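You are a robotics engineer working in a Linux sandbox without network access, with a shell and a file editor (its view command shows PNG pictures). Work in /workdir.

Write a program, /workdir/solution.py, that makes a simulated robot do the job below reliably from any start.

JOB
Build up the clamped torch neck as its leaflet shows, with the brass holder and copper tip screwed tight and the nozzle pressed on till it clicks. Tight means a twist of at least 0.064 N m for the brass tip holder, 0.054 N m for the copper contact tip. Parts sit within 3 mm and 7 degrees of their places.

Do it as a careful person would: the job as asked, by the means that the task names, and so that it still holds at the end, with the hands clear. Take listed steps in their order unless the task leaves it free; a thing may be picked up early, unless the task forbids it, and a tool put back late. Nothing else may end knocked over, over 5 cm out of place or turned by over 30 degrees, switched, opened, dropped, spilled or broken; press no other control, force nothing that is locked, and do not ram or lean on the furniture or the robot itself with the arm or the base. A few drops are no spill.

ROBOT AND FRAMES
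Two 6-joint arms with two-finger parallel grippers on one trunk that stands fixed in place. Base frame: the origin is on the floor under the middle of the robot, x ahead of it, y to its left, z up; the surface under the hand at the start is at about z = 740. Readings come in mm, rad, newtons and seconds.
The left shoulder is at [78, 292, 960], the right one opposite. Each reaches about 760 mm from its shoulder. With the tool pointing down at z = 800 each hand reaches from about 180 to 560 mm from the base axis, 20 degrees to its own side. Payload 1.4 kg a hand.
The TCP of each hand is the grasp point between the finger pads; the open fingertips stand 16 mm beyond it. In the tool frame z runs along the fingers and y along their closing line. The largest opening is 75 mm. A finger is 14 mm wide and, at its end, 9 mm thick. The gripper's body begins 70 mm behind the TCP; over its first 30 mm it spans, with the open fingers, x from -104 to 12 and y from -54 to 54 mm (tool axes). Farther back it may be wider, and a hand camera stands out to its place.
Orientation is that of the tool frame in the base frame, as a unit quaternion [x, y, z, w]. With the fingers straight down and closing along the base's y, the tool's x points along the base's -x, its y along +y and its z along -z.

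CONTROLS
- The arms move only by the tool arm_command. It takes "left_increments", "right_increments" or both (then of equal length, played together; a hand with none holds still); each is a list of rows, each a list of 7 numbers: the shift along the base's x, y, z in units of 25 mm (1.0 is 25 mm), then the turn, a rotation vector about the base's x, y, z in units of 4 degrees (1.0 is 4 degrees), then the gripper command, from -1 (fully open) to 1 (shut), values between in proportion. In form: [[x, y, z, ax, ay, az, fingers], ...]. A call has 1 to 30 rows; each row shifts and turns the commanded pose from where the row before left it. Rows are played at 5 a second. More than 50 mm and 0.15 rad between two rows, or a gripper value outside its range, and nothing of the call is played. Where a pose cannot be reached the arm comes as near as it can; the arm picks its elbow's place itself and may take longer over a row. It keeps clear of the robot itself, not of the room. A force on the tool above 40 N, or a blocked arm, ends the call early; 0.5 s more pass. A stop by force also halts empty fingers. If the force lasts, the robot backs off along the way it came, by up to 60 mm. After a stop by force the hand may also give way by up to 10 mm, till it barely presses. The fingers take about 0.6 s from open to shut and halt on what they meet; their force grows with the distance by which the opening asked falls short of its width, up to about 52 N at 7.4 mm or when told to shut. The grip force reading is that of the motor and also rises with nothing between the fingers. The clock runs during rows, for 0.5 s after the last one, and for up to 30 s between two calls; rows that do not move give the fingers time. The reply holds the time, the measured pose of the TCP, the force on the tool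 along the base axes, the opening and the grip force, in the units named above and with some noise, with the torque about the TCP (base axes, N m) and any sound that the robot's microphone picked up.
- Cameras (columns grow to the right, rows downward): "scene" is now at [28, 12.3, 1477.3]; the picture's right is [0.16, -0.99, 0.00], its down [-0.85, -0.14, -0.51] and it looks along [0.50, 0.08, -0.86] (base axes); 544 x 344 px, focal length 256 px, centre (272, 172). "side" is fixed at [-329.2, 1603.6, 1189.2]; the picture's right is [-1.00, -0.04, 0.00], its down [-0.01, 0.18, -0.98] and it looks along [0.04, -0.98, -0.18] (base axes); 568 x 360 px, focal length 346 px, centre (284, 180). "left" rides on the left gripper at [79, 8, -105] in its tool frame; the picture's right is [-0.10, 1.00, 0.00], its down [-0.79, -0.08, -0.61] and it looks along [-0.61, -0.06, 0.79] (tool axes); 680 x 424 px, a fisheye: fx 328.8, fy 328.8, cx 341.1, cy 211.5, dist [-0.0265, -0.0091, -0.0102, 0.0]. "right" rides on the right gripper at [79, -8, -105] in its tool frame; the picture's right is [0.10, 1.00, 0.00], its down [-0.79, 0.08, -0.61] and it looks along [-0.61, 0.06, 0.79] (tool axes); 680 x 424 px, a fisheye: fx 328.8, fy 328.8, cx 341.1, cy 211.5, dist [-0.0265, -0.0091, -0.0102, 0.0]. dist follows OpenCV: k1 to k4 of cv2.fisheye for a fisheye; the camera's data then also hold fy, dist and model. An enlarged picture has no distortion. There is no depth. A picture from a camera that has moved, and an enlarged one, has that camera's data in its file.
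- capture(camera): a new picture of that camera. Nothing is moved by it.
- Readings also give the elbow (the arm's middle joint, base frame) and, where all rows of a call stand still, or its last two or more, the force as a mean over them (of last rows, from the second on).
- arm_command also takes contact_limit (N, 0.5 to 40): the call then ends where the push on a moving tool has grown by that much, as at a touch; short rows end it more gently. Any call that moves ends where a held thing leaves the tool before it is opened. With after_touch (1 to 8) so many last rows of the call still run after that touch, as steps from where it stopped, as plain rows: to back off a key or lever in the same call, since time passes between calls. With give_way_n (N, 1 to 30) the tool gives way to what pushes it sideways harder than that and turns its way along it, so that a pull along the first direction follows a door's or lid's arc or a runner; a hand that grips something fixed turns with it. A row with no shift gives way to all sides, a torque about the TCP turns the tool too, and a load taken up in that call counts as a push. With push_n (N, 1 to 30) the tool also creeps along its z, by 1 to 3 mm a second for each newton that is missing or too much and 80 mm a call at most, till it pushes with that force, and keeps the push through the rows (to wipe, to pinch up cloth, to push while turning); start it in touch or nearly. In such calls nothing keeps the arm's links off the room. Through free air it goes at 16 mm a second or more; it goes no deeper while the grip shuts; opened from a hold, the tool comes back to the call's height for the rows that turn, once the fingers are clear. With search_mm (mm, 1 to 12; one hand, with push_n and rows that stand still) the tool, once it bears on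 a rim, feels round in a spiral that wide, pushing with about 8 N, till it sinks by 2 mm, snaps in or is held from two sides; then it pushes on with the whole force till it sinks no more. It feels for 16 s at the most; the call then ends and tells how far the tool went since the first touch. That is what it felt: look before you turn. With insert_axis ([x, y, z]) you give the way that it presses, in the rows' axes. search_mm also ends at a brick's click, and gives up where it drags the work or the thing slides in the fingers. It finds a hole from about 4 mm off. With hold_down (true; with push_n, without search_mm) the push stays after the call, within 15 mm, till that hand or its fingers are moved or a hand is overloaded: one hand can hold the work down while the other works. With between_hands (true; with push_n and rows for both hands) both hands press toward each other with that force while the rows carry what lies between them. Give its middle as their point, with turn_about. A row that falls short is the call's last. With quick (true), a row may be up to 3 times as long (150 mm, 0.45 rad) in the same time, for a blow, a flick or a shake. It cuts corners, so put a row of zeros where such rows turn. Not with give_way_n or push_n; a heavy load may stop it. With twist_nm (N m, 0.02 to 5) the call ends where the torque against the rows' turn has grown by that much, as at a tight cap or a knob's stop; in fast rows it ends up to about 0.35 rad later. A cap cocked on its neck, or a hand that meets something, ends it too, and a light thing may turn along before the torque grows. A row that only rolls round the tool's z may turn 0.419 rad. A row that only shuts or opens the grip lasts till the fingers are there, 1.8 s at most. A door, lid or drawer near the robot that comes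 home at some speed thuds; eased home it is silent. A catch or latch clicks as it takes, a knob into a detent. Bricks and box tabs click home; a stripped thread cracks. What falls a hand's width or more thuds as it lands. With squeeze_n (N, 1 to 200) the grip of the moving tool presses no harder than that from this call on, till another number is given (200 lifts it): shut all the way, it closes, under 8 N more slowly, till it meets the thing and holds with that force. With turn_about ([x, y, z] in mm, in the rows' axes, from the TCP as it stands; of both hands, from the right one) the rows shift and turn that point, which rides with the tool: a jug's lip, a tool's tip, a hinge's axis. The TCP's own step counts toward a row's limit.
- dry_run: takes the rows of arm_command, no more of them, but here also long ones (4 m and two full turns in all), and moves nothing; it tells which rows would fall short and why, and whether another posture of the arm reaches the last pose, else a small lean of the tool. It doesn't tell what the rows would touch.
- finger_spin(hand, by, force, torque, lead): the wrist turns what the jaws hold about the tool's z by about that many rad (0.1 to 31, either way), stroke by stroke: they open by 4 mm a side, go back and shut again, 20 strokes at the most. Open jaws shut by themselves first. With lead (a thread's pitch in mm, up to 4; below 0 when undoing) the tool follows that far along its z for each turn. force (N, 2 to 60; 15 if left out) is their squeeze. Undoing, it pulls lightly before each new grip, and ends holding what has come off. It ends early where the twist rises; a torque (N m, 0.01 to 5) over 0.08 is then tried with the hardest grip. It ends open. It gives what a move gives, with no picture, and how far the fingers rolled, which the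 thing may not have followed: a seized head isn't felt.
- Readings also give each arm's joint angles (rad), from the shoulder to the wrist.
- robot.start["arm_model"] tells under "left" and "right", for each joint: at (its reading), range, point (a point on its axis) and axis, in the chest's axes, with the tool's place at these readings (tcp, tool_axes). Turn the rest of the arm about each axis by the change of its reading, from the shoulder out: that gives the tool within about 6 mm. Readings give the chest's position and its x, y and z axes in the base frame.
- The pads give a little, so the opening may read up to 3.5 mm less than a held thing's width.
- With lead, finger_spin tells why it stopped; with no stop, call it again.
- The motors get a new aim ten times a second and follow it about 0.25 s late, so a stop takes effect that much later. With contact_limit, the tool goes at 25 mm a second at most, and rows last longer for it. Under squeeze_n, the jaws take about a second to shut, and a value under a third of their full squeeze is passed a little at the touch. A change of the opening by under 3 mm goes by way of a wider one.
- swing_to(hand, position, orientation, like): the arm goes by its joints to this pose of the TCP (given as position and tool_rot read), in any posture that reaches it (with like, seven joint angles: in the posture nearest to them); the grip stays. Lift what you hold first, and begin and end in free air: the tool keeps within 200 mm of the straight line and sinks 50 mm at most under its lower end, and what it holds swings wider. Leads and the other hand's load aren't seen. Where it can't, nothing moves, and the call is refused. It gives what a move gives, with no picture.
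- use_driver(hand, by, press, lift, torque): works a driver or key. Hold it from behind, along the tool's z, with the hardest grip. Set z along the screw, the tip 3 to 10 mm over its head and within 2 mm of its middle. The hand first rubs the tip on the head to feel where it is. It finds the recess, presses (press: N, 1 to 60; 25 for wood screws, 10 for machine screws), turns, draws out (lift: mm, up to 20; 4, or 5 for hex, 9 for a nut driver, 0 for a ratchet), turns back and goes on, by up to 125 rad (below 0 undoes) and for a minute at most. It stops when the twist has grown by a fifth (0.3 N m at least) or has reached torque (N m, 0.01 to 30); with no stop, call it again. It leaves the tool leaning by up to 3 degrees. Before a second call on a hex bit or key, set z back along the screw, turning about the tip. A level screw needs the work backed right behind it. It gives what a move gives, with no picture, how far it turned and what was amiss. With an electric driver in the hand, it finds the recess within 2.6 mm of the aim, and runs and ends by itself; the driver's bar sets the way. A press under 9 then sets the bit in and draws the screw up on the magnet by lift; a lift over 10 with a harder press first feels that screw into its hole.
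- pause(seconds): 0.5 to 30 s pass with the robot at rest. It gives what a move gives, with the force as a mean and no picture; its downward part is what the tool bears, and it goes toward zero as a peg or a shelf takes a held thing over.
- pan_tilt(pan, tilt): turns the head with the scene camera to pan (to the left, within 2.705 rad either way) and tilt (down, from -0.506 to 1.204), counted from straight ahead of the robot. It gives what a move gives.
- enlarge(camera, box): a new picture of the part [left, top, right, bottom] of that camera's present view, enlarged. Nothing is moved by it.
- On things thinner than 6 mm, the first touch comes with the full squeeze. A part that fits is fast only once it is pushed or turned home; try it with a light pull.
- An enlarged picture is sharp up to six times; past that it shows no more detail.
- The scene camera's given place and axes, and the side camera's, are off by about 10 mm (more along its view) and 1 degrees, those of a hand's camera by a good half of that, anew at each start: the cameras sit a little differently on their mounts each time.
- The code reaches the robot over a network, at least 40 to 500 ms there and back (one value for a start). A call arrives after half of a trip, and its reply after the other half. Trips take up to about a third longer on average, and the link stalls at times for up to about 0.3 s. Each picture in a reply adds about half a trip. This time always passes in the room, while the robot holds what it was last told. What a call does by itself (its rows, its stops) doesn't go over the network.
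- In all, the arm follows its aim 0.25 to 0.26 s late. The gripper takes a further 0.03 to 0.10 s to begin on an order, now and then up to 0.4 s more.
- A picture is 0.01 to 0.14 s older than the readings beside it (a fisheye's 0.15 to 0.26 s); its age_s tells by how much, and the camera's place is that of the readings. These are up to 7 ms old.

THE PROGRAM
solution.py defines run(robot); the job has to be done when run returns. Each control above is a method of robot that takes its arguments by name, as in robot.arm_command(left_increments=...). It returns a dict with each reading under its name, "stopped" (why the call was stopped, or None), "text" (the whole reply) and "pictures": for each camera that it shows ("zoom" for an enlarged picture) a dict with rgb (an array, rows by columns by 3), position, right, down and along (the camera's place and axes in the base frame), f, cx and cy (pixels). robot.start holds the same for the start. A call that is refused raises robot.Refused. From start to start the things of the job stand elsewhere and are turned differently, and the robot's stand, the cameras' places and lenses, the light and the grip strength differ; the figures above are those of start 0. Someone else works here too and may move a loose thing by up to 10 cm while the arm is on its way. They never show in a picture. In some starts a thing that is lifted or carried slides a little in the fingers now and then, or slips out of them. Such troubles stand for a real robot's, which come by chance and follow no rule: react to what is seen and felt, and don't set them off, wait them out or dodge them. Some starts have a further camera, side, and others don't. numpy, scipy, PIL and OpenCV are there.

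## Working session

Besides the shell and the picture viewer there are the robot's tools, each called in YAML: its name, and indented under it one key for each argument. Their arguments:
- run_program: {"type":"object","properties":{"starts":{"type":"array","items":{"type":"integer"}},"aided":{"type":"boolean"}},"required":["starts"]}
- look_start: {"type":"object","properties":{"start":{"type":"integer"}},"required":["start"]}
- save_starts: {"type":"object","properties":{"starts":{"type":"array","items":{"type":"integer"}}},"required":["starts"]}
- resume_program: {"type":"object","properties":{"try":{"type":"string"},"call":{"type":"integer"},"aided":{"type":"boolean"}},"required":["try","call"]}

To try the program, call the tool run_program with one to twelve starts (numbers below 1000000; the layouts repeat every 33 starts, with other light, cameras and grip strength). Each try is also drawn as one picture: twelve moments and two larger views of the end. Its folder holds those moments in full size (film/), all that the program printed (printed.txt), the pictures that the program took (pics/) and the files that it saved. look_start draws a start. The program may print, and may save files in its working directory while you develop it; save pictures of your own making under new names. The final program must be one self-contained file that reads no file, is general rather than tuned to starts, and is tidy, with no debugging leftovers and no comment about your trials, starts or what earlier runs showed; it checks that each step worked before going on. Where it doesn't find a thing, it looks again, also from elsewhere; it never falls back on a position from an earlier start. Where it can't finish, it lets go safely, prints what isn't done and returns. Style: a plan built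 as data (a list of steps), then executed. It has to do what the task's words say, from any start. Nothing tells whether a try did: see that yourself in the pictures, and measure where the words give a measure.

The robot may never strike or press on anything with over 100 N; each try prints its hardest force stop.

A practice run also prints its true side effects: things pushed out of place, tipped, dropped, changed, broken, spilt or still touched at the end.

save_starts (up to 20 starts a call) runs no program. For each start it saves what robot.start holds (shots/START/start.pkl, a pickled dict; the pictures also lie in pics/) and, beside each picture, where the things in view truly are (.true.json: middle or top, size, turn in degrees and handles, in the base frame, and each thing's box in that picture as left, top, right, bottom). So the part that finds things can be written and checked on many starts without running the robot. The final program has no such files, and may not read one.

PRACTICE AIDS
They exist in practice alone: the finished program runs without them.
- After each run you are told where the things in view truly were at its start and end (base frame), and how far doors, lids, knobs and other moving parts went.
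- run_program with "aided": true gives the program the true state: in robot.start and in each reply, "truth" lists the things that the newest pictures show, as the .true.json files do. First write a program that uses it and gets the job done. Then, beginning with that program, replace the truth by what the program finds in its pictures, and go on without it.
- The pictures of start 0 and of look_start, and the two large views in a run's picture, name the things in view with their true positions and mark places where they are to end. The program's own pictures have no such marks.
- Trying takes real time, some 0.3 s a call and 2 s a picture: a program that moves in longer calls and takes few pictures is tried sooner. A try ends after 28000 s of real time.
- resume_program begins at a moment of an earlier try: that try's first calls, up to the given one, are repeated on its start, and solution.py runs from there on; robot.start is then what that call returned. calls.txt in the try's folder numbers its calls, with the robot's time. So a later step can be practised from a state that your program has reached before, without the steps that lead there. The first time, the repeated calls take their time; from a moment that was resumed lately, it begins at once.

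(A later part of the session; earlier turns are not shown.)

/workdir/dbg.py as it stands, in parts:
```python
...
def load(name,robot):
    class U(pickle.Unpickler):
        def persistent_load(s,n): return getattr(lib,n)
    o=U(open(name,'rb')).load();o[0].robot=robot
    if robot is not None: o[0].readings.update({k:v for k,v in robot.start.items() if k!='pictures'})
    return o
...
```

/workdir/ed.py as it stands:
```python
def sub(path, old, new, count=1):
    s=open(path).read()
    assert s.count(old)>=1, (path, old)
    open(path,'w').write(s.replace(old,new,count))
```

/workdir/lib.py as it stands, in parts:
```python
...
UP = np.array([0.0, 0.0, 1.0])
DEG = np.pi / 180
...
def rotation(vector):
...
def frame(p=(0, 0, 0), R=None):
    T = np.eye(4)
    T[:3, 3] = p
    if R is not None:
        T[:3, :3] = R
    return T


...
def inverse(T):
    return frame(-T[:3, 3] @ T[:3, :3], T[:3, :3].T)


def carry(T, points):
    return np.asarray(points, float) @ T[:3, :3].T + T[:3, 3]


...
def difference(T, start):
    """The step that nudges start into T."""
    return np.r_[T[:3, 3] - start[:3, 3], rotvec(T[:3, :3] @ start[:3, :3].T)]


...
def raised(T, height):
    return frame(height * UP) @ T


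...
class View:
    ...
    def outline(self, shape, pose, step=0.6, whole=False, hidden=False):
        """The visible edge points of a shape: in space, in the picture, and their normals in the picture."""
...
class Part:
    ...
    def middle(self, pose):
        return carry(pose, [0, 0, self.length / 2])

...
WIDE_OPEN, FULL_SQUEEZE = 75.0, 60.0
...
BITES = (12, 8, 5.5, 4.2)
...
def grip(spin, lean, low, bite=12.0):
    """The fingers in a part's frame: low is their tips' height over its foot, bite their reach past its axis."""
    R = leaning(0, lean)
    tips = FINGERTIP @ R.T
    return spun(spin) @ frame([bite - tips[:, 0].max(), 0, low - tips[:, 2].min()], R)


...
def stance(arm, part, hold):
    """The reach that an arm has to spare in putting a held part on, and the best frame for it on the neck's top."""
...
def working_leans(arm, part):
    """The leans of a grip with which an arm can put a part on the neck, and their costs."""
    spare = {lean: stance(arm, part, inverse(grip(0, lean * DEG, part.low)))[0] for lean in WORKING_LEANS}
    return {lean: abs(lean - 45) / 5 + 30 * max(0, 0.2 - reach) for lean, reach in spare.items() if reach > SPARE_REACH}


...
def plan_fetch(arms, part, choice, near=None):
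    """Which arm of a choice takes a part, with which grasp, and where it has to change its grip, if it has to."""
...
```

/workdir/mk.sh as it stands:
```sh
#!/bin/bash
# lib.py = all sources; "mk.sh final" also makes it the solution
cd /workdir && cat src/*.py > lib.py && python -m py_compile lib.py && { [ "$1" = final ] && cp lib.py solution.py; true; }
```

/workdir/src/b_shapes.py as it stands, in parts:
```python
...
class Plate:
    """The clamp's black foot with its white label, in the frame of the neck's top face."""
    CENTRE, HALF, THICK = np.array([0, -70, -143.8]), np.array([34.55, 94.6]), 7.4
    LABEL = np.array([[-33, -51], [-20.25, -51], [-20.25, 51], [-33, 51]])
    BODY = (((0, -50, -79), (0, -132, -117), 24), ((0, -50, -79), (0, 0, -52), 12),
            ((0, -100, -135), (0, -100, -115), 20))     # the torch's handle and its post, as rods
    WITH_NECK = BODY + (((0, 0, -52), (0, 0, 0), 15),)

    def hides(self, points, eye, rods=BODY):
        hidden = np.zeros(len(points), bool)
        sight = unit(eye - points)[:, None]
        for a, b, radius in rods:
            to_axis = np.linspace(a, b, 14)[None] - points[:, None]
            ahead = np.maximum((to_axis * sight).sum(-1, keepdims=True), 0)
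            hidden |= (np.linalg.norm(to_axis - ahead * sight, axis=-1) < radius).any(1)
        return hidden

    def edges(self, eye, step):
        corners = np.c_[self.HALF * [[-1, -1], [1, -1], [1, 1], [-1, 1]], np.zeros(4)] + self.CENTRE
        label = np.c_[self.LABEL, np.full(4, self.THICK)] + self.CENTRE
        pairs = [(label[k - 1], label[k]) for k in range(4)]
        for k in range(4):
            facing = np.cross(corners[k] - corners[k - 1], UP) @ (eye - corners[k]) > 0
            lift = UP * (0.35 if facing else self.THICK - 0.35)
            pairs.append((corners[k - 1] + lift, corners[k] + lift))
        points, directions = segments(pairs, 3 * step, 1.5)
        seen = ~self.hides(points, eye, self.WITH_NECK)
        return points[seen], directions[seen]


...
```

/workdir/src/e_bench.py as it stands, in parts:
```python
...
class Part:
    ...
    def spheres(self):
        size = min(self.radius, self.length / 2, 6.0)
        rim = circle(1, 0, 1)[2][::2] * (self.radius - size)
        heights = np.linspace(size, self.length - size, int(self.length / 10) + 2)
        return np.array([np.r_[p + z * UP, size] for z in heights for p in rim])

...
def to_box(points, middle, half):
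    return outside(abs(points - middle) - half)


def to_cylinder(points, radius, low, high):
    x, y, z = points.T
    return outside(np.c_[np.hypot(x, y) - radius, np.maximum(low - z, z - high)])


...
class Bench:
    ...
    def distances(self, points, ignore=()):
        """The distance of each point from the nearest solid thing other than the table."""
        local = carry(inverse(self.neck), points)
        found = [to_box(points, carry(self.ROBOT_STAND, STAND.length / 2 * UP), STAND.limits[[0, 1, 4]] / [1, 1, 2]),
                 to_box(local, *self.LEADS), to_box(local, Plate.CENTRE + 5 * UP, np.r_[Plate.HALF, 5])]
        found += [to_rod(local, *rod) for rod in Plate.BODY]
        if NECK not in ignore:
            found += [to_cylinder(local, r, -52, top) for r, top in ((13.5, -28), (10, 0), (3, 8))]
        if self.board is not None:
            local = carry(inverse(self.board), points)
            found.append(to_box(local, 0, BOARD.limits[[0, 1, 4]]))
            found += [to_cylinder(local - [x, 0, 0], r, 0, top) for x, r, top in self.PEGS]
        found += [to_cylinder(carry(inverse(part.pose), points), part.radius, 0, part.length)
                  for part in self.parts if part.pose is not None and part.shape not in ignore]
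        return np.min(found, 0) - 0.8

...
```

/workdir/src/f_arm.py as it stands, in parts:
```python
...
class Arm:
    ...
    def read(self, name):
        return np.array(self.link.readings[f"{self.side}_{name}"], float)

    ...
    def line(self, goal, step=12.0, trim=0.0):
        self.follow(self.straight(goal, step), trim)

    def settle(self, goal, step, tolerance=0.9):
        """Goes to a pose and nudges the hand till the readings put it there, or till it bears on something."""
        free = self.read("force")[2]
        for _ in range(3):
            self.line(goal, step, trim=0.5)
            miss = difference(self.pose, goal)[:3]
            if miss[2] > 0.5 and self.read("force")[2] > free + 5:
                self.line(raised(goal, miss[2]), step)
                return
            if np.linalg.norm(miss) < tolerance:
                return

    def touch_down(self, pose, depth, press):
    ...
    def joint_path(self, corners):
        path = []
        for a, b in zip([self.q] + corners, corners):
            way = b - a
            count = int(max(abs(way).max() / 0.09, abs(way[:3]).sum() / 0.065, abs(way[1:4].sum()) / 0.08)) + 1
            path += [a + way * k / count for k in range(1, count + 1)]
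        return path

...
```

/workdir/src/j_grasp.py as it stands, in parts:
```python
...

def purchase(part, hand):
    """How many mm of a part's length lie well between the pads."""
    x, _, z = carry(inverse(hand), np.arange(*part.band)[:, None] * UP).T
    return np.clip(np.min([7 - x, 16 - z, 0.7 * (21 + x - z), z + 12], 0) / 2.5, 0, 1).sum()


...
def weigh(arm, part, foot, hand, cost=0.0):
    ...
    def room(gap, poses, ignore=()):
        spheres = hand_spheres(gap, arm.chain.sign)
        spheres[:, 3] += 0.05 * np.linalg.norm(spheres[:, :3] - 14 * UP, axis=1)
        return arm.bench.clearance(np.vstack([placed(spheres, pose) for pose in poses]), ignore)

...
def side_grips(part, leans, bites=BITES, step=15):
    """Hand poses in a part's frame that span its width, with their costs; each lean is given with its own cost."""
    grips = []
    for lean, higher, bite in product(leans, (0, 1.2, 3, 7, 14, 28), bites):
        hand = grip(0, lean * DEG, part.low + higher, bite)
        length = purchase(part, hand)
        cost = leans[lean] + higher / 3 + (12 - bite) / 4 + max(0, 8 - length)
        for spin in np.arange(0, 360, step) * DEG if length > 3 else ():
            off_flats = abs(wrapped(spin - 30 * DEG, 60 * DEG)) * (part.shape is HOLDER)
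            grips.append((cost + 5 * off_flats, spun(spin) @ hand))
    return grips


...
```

View /workdir/v/a.png

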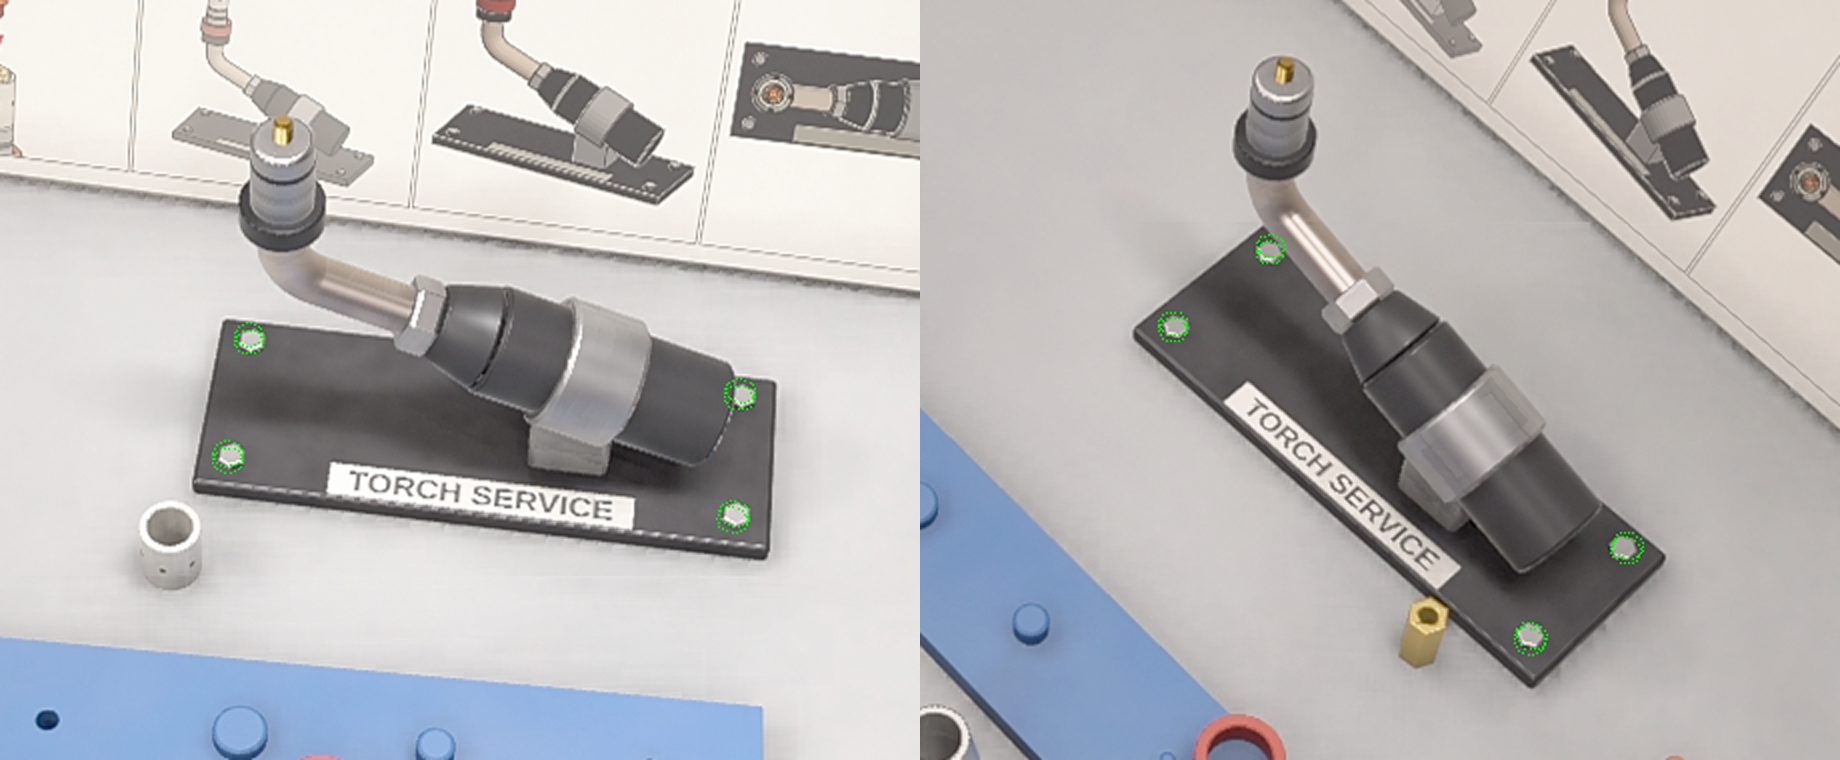

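```bash
cd /workdir; python - <<'E'
from ed import sub
sub('src/e_bench.py','''                 to_box(local, *self.LEADS), to_box(local, Plate.CENTRE + 5 * UP, np.r_[Plate.HALF, 5])]
''','''                 to_box(local, *self.LEADS), to_box(local, Plate.CENTRE, np.r_[Plate.HALF, Plate.THICK]),
                 to_cylinder(abs(local - Plate.CENTRE) - Plate.BOLT, 4.6, 0, 3.5)]
''')
sub('src/b_shapes.py','''    LABEL = np.array([[-33, -51], [-20.25, -51], [-20.25, 51], [-33, 51]])
''','''    LABEL, BOLT = np.array([[-33, -51], [-20.25, -51], [-20.25, 51], [-33, 51]]), np.array([25, 84, THICK])
''')
sub('src/j_grasp.py','''def purchase(part, hand):
    """How many mm of a part's length lie well between the pads."""
    x, _, z = carry(inverse(hand), np.arange(*part.band)[:, None] * UP).T
    return np.clip(np.min([7 - x, 16 - z, 0.7 * (21 + x - z), z + 12], 0) / 2.5, 0, 1).sum()
''','''def within_pads(x, z):
    """How far a point of the tool frame is inside the pads' outline."""
    return np.min([7 - x, 16 - z, 0.7 * (21 + x - z), z + 12], 0)


def purchase(part, hand):
    """How many mm of a part's length lie well between the pads."""
    x, _, z = carry(inverse(hand), np.arange(*part.band)[:, None] * UP).T
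    return np.clip(within_pads(x, z) / 2.5, 0, 1).sum()
''')
sub('src/j_grasp.py','''    grips = []
    for spin, way, aside, bite in product(range(0, 360, 15), (1, -1), (1, 4.6, -2.6), (8, 5, 2.8)):
        R = rotation(spin * DEG * UP) @ rotation([way * np.pi / 2, 0, 0])
        grips.append((abs(aside - 1) / 2 + (8 - bite) / 2, frame(part.length / 2 * UP - R @ [aside, 0, 16 - bite], R)))
    return grips if part.length < WIDE_OPEN - 14 else []
''','''    grips = []
    for x, z in product(np.arange(-8, 8, 1.8), (8, 11, 13.2, 14.6, 16, 17.5)):
        if within_pads(x, z) > max(-2, 4.5 - part.radius) and part.length < WIDE_OPEN - 14:
            for spin, way in product(range(0, 360, 15), (1, -1)):
                R = rotation(spin * DEG * UP) @ rotation([way * np.pi / 2, 0, 0])
                grips.append((6 - within_pads(x, z), frame(part.length / 2 * UP - R @ [x, 0, z], R)))
    return grips
''')
sub('src/j_grasp.py','''        spheres[:, 3] += 0.05 * np.linalg.norm(spheres[:, :3] - 14 * UP, axis=1)
''','''        spheres[:, 3] += 0.05 * np.maximum(np.hypot(spheres[:, 0], spheres[:, 2] - 14) - 5, 0)
''')
E
./mk.sh; export OMP_NUM_THREADS=1 OPENBLAS_NUM_THREADS=1; rm /tmp/none_*; (timeout 520 python t21.py 1 40 board,plate > o1.txt 2>&1 & timeout 520 python t21.py 2 50 end,any > o2.txt 2>&1; wait); cat o1.txt o2.txt
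```

```text
18 L15 plate ct tip [-40. -52.] tilt 90 NONE 3s
26 L0 plate holder [-41. -43.] tilt 90 NONE 8s
28 L6 plate ct tip [ -40. -114.] tilt 90 NONE 4s
38 L2 plate ct tip [-40. -98.] tilt 90 NONE 3s
('board', 'r ring') {'direct': 2, 'relay': 2}
('board', 'holder') {'ends': 4}
('board', 'ffuser') {'ends': 4}
('board', 'ct tip') {'ends': 4}
('board', 'nozzle') {'relay': 2, 'direct': 2}
('plate', 'r ring') {'direct': 4}
('plate', 'holder') {'ends': 3, 'NONE': 1}
('plate', 'ffuser') {'direct': 2, 'relay': 2}
('plate', 'ct tip') {'ends': 1, 'NONE': 3}
('plate', 'nozzle') {'direct': 3, 'relay': 1}
1 L9 end holder [-25.  31.] tilt 90 NONE 6s
3 L19 end ct tip [-27.  30.] tilt 90 NONE 2s
11 L9 end holder [-4. 31.] tilt 90 NONE 8s
12 L12 end ffuser [13. 35.] tilt 90 NONE 18s
13 L9 end ct tip [15. 30.] tilt 90 NONE 3s
17 L1 any ffuser [-21. -64.] tilt 0 NONE 26s
21 L17 end holder [-5. 31.] tilt 90 NONE 7s
30 L9 end r ring [18. 39.] tilt 90 NONE 13s
33 L1 end ct tip [-21.  30.] tilt 90 NONE 3s
41 L12 end holder [15. 31.] tilt 90 NONE 6s
43 L9 end ct tip [-7. 30.] tilt 90 NONE 2s
('end', 'r ring') {'relay': 3, 'NONE': 1, 'direct': 1}
('end', 'holder') {'NONE': 4, 'ends': 1}
('end', 'ffuser') {'relay': 3, 'NONE': 1, 'ends': 1}
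('end', 'ct tip') {'NONE': 4, 'ends': 1}
('end', 'nozzle') {'relay': 5}
('any', 'r ring') {'direct': 2, 'relay': 3}
('any', 'holder') {'relay': 2, 'direct': 3}
('any', 'ffuser') {'direct': 2, 'NONE': 1, 'relay': 2}
('any', 'ct tip') {'ends': 2, 'direct': 3}
('any', 'nozzle') {'direct': 5}
```

```bash
cd /workdir; cat > t22.py <<'E'
from dbg import *
link,job,n=load('runs/046_start41/step5.pkl',None)
b=job.bench;part=b.parts[4];arm=job.arms[0]
print(working_leans(arm,part))
for lean in (45,52,60,68):
  print(lean,[round(stance(arm,part,inverse(grip(0,lean*DEG,part.low+h,bite)))[0],2) for h in (0,3,7) for bite in BITES+(2,)])
a,g,place=plan_fetch(job.arms,part,job.arms);print(a.side,g.cost,place,inverse(g.hand)@g.foot,stance(a,part,inverse(g.hand)@g.foot)[0])
E
python t22.py
```

```text
{45: 0.0, 38: 1.4, 30: 3.0, 52: 1.4, 60: 3.0, 68: 4.6, 76: 6.2}
45 [0.25, 0.25, 0.25, 0.25, 0.25, 0.25, 0.25, 0.25, 0.25, 0.25, 0.25, 0.25, 0.25, 0.25, 0.25]
52 [0.25, 0.25, 0.25, 0.25, 0.25, 0.25, 0.25, 0.25, 0.25, 0.25, 0.25, 0.25, 0.25, 0.25, 0.25]
60 [0.25, 0.25, 0.25, 0.25, 0.25, 0.25, 0.25, 0.25, 0.25, 0.25, 0.25, 0.25, 0.25, 0.25, 0.25]
68 [0.25, 0.25, 0.25, 0.25, 0.25, 0.25, 0.25, 0.25, 0.25, 0.25, 0.25, 0.25, 0.25, 0.25, 0.25]
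right 4.95 None [[-0.48  0.13 -0.87  9.56]
 [ 0.26  0.97 -0.    0.  ]
 [ 0.84 -0.22 -0.5  19.56]
 [ 0.    0.    0.    1.  ]] 0.25
```

```bash
cd /workdir; cat runs/04[1246]_*/log.txt | grep -h settled | sed -E 's/.*settled \[ *//; s/\] F \[/ /; s/\]//' | python -c "
import sys,numpy as np
a=np.array([l.split() for l in sys.stdin],float);print(len(a),np.percentile(a[:,2],[0,5,25,50,75,90,95,100]));print(a[a[:,2]>1.2])"
```

```text
133 [-2.1   -0.79  -0.36  -0.04   0.34   0.58   0.788 15.01 ]
[[-1.2  -0.22  2.96 -0.4  -1.9   2.2 ]
 [ 0.92 -5.64 15.01  1.   -0.6   6.4 ]
 [-0.09  0.07  3.6  -2.7   4.2   6.3 ]
 [-0.48 -0.37  1.42  4.7  -0.5   4.  ]
 [ 1.21  0.64  1.4  -1.4  -2.7   2.8 ]]
```

```bash
cd /workdir; python - <<'E'
from ed import sub
sub('src/f_arm.py','''        free = self.read("force")[2]
        for _ in range(3):
            self.line(goal, step, trim=0.5)
            miss = difference(self.pose, goal)[:3]
            if miss[2] > 0.5 and self.read("force")[2] > free + 5:
                self.line(raised(goal, miss[2]), step)
                return
            if np.linalg.norm(miss) < tolerance:
                return
''','''        free, before = self.read("force")[2], np.inf
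        for _ in range(4):
            self.line(goal, step, trim=0.5)
            miss = difference(self.pose, goal)[:3]
            if miss[2] > max(0.5, 0.75 * before) and self.read("force")[2] > free + 5:
                return self.line(raised(goal, miss[2]), step)
            if np.linalg.norm(miss) < tolerance:
                return
            before = miss[2]
''')
sub('src/f_arm.py','''            way = b - a
            count = int(max(abs(way).max() / 0.09, abs(way[:3]).sum() / 0.065, abs(way[1:4].sum()) / 0.08)) + 1
''','''            way = b - a
            turn = abs(way[[0, 4, 5]]).sum() + abs(way[1:4].sum())
            count = int(max(abs(way).max() / 0.09, abs(way[:3]).sum() / 0.065, turn / 0.135)) + 1
''')
E
./mk.sh; cat > t15.py <<'E'
from dbg import *
import sys,time,collections
for f in sorted(glob.glob('runs/043_*/step99.pkl')):
    link,job,n=load(f,None)
    b=job.bench;L=inverse(b.neck)
    for p in b.parts: p.letdowns=[]
    part=next(b.parts[k] for k in (0,2,4,1,3) if not b.parts[k].mounted)
    if part.pose is None: print(f,part.name,'lost');continue
    print(f,part.name,'mid',carry(L,part.middle(part.pose))+143*UP,'axis',(L@part.pose)[:3,2],end=' ')
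    try:
        arm,g,place=plan_fetch(job.arms,part,job.arms);h=inverse(g.hand)@g.foot
        print('direct' if place is None else 'ends' if abs(h[1,2])>.7 else 'relay')
    except Trouble as e: print(e)
E
python t15.py
```

```text
runs/043_start1/step99.pkl brass tip holder mid [-45.76 -22.57   5.99] axis [-0.13  0.99  0.  ] ends
runs/043_start10/step99.pkl brass tip holder mid [-13.   -36.68  13.44] axis [-0.62  0.79 -0.  ] relay
runs/043_start15/step99.pkl copper contact tip mid [140.84 148.36   4.76] axis [ 0.96  0.26 -0.01] no grip has been found for the copper contact tip
runs/043_start2/step99.pkl insulator ring mid [-54.89 -29.16   6.01] axis [0. 0. 1.] no grip has been found for the insulator ring
runs/043_start42/step99.pkl insulator ring mid [  6.3   23.09 100.11] axis [0.02 0.08 1.  ] no grip has been found for the insulator ring
runs/043_start5/step99.pkl gas diffuser mid [  88.23 -261.56    9.73] axis [ 0.17  0.99 -0.01] no grip has been found for the gas diffuser
```

```bash
cd /workdir && ls && cat mk.sh && cat dev.sol && wc -l src/* solution.py
```

```text
__pycache__
benches.pkl
cal.py
dbg.py
dev.py
dev.sol
devrun.py
ed.py
exp.py
heads.pkl
ims.py
kin.py
last.sh
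lg.sh
lib.py
mk.sh
mont.py
neckfits.pkl
o1.txt
o2.txt
old
pics
poses.pkl
prof
runs
shapefit.py
shots
solution.py
src
st.py
start0
t1.py
t10.py
t11.py
t12.py
t13.py
t14.py
t15.py
t16.py
t17.py
t18.py
t19.py
t2.py
t20.py
t21.py
t22.py
t3.py
t4.py
t5.py
t6.py
t7.py
t8.new
t8.out
t8.py
t9.py
v
v.sh
vis.py
#!/bin/bash
# lib.py = all sources; "mk.sh final" also makes it the solution
cd /workdir && cat src/*.py > lib.py && python -m py_compile lib.py && { [ "$1" = final ] && cp lib.py solution.py; true; }
import sys; sys.path.insert(0,'/workdir')
import devrun
def run(robot): devrun.run(robot)
   111 src/a_geometry.py
   189 src/b_shapes.py
   157 src/c_vision.py
    90 src/d_kinematics.py
   209 src/e_bench.py
   299 src/f_arm.py
   161 src/g_calibrate.py
   116 src/h_survey.py
    88 src/i_finder.py
   199 src/j_grasp.py
   235 src/k_work.py
   173 src/l_job.py
  1987 solution.py
  4014 total
```

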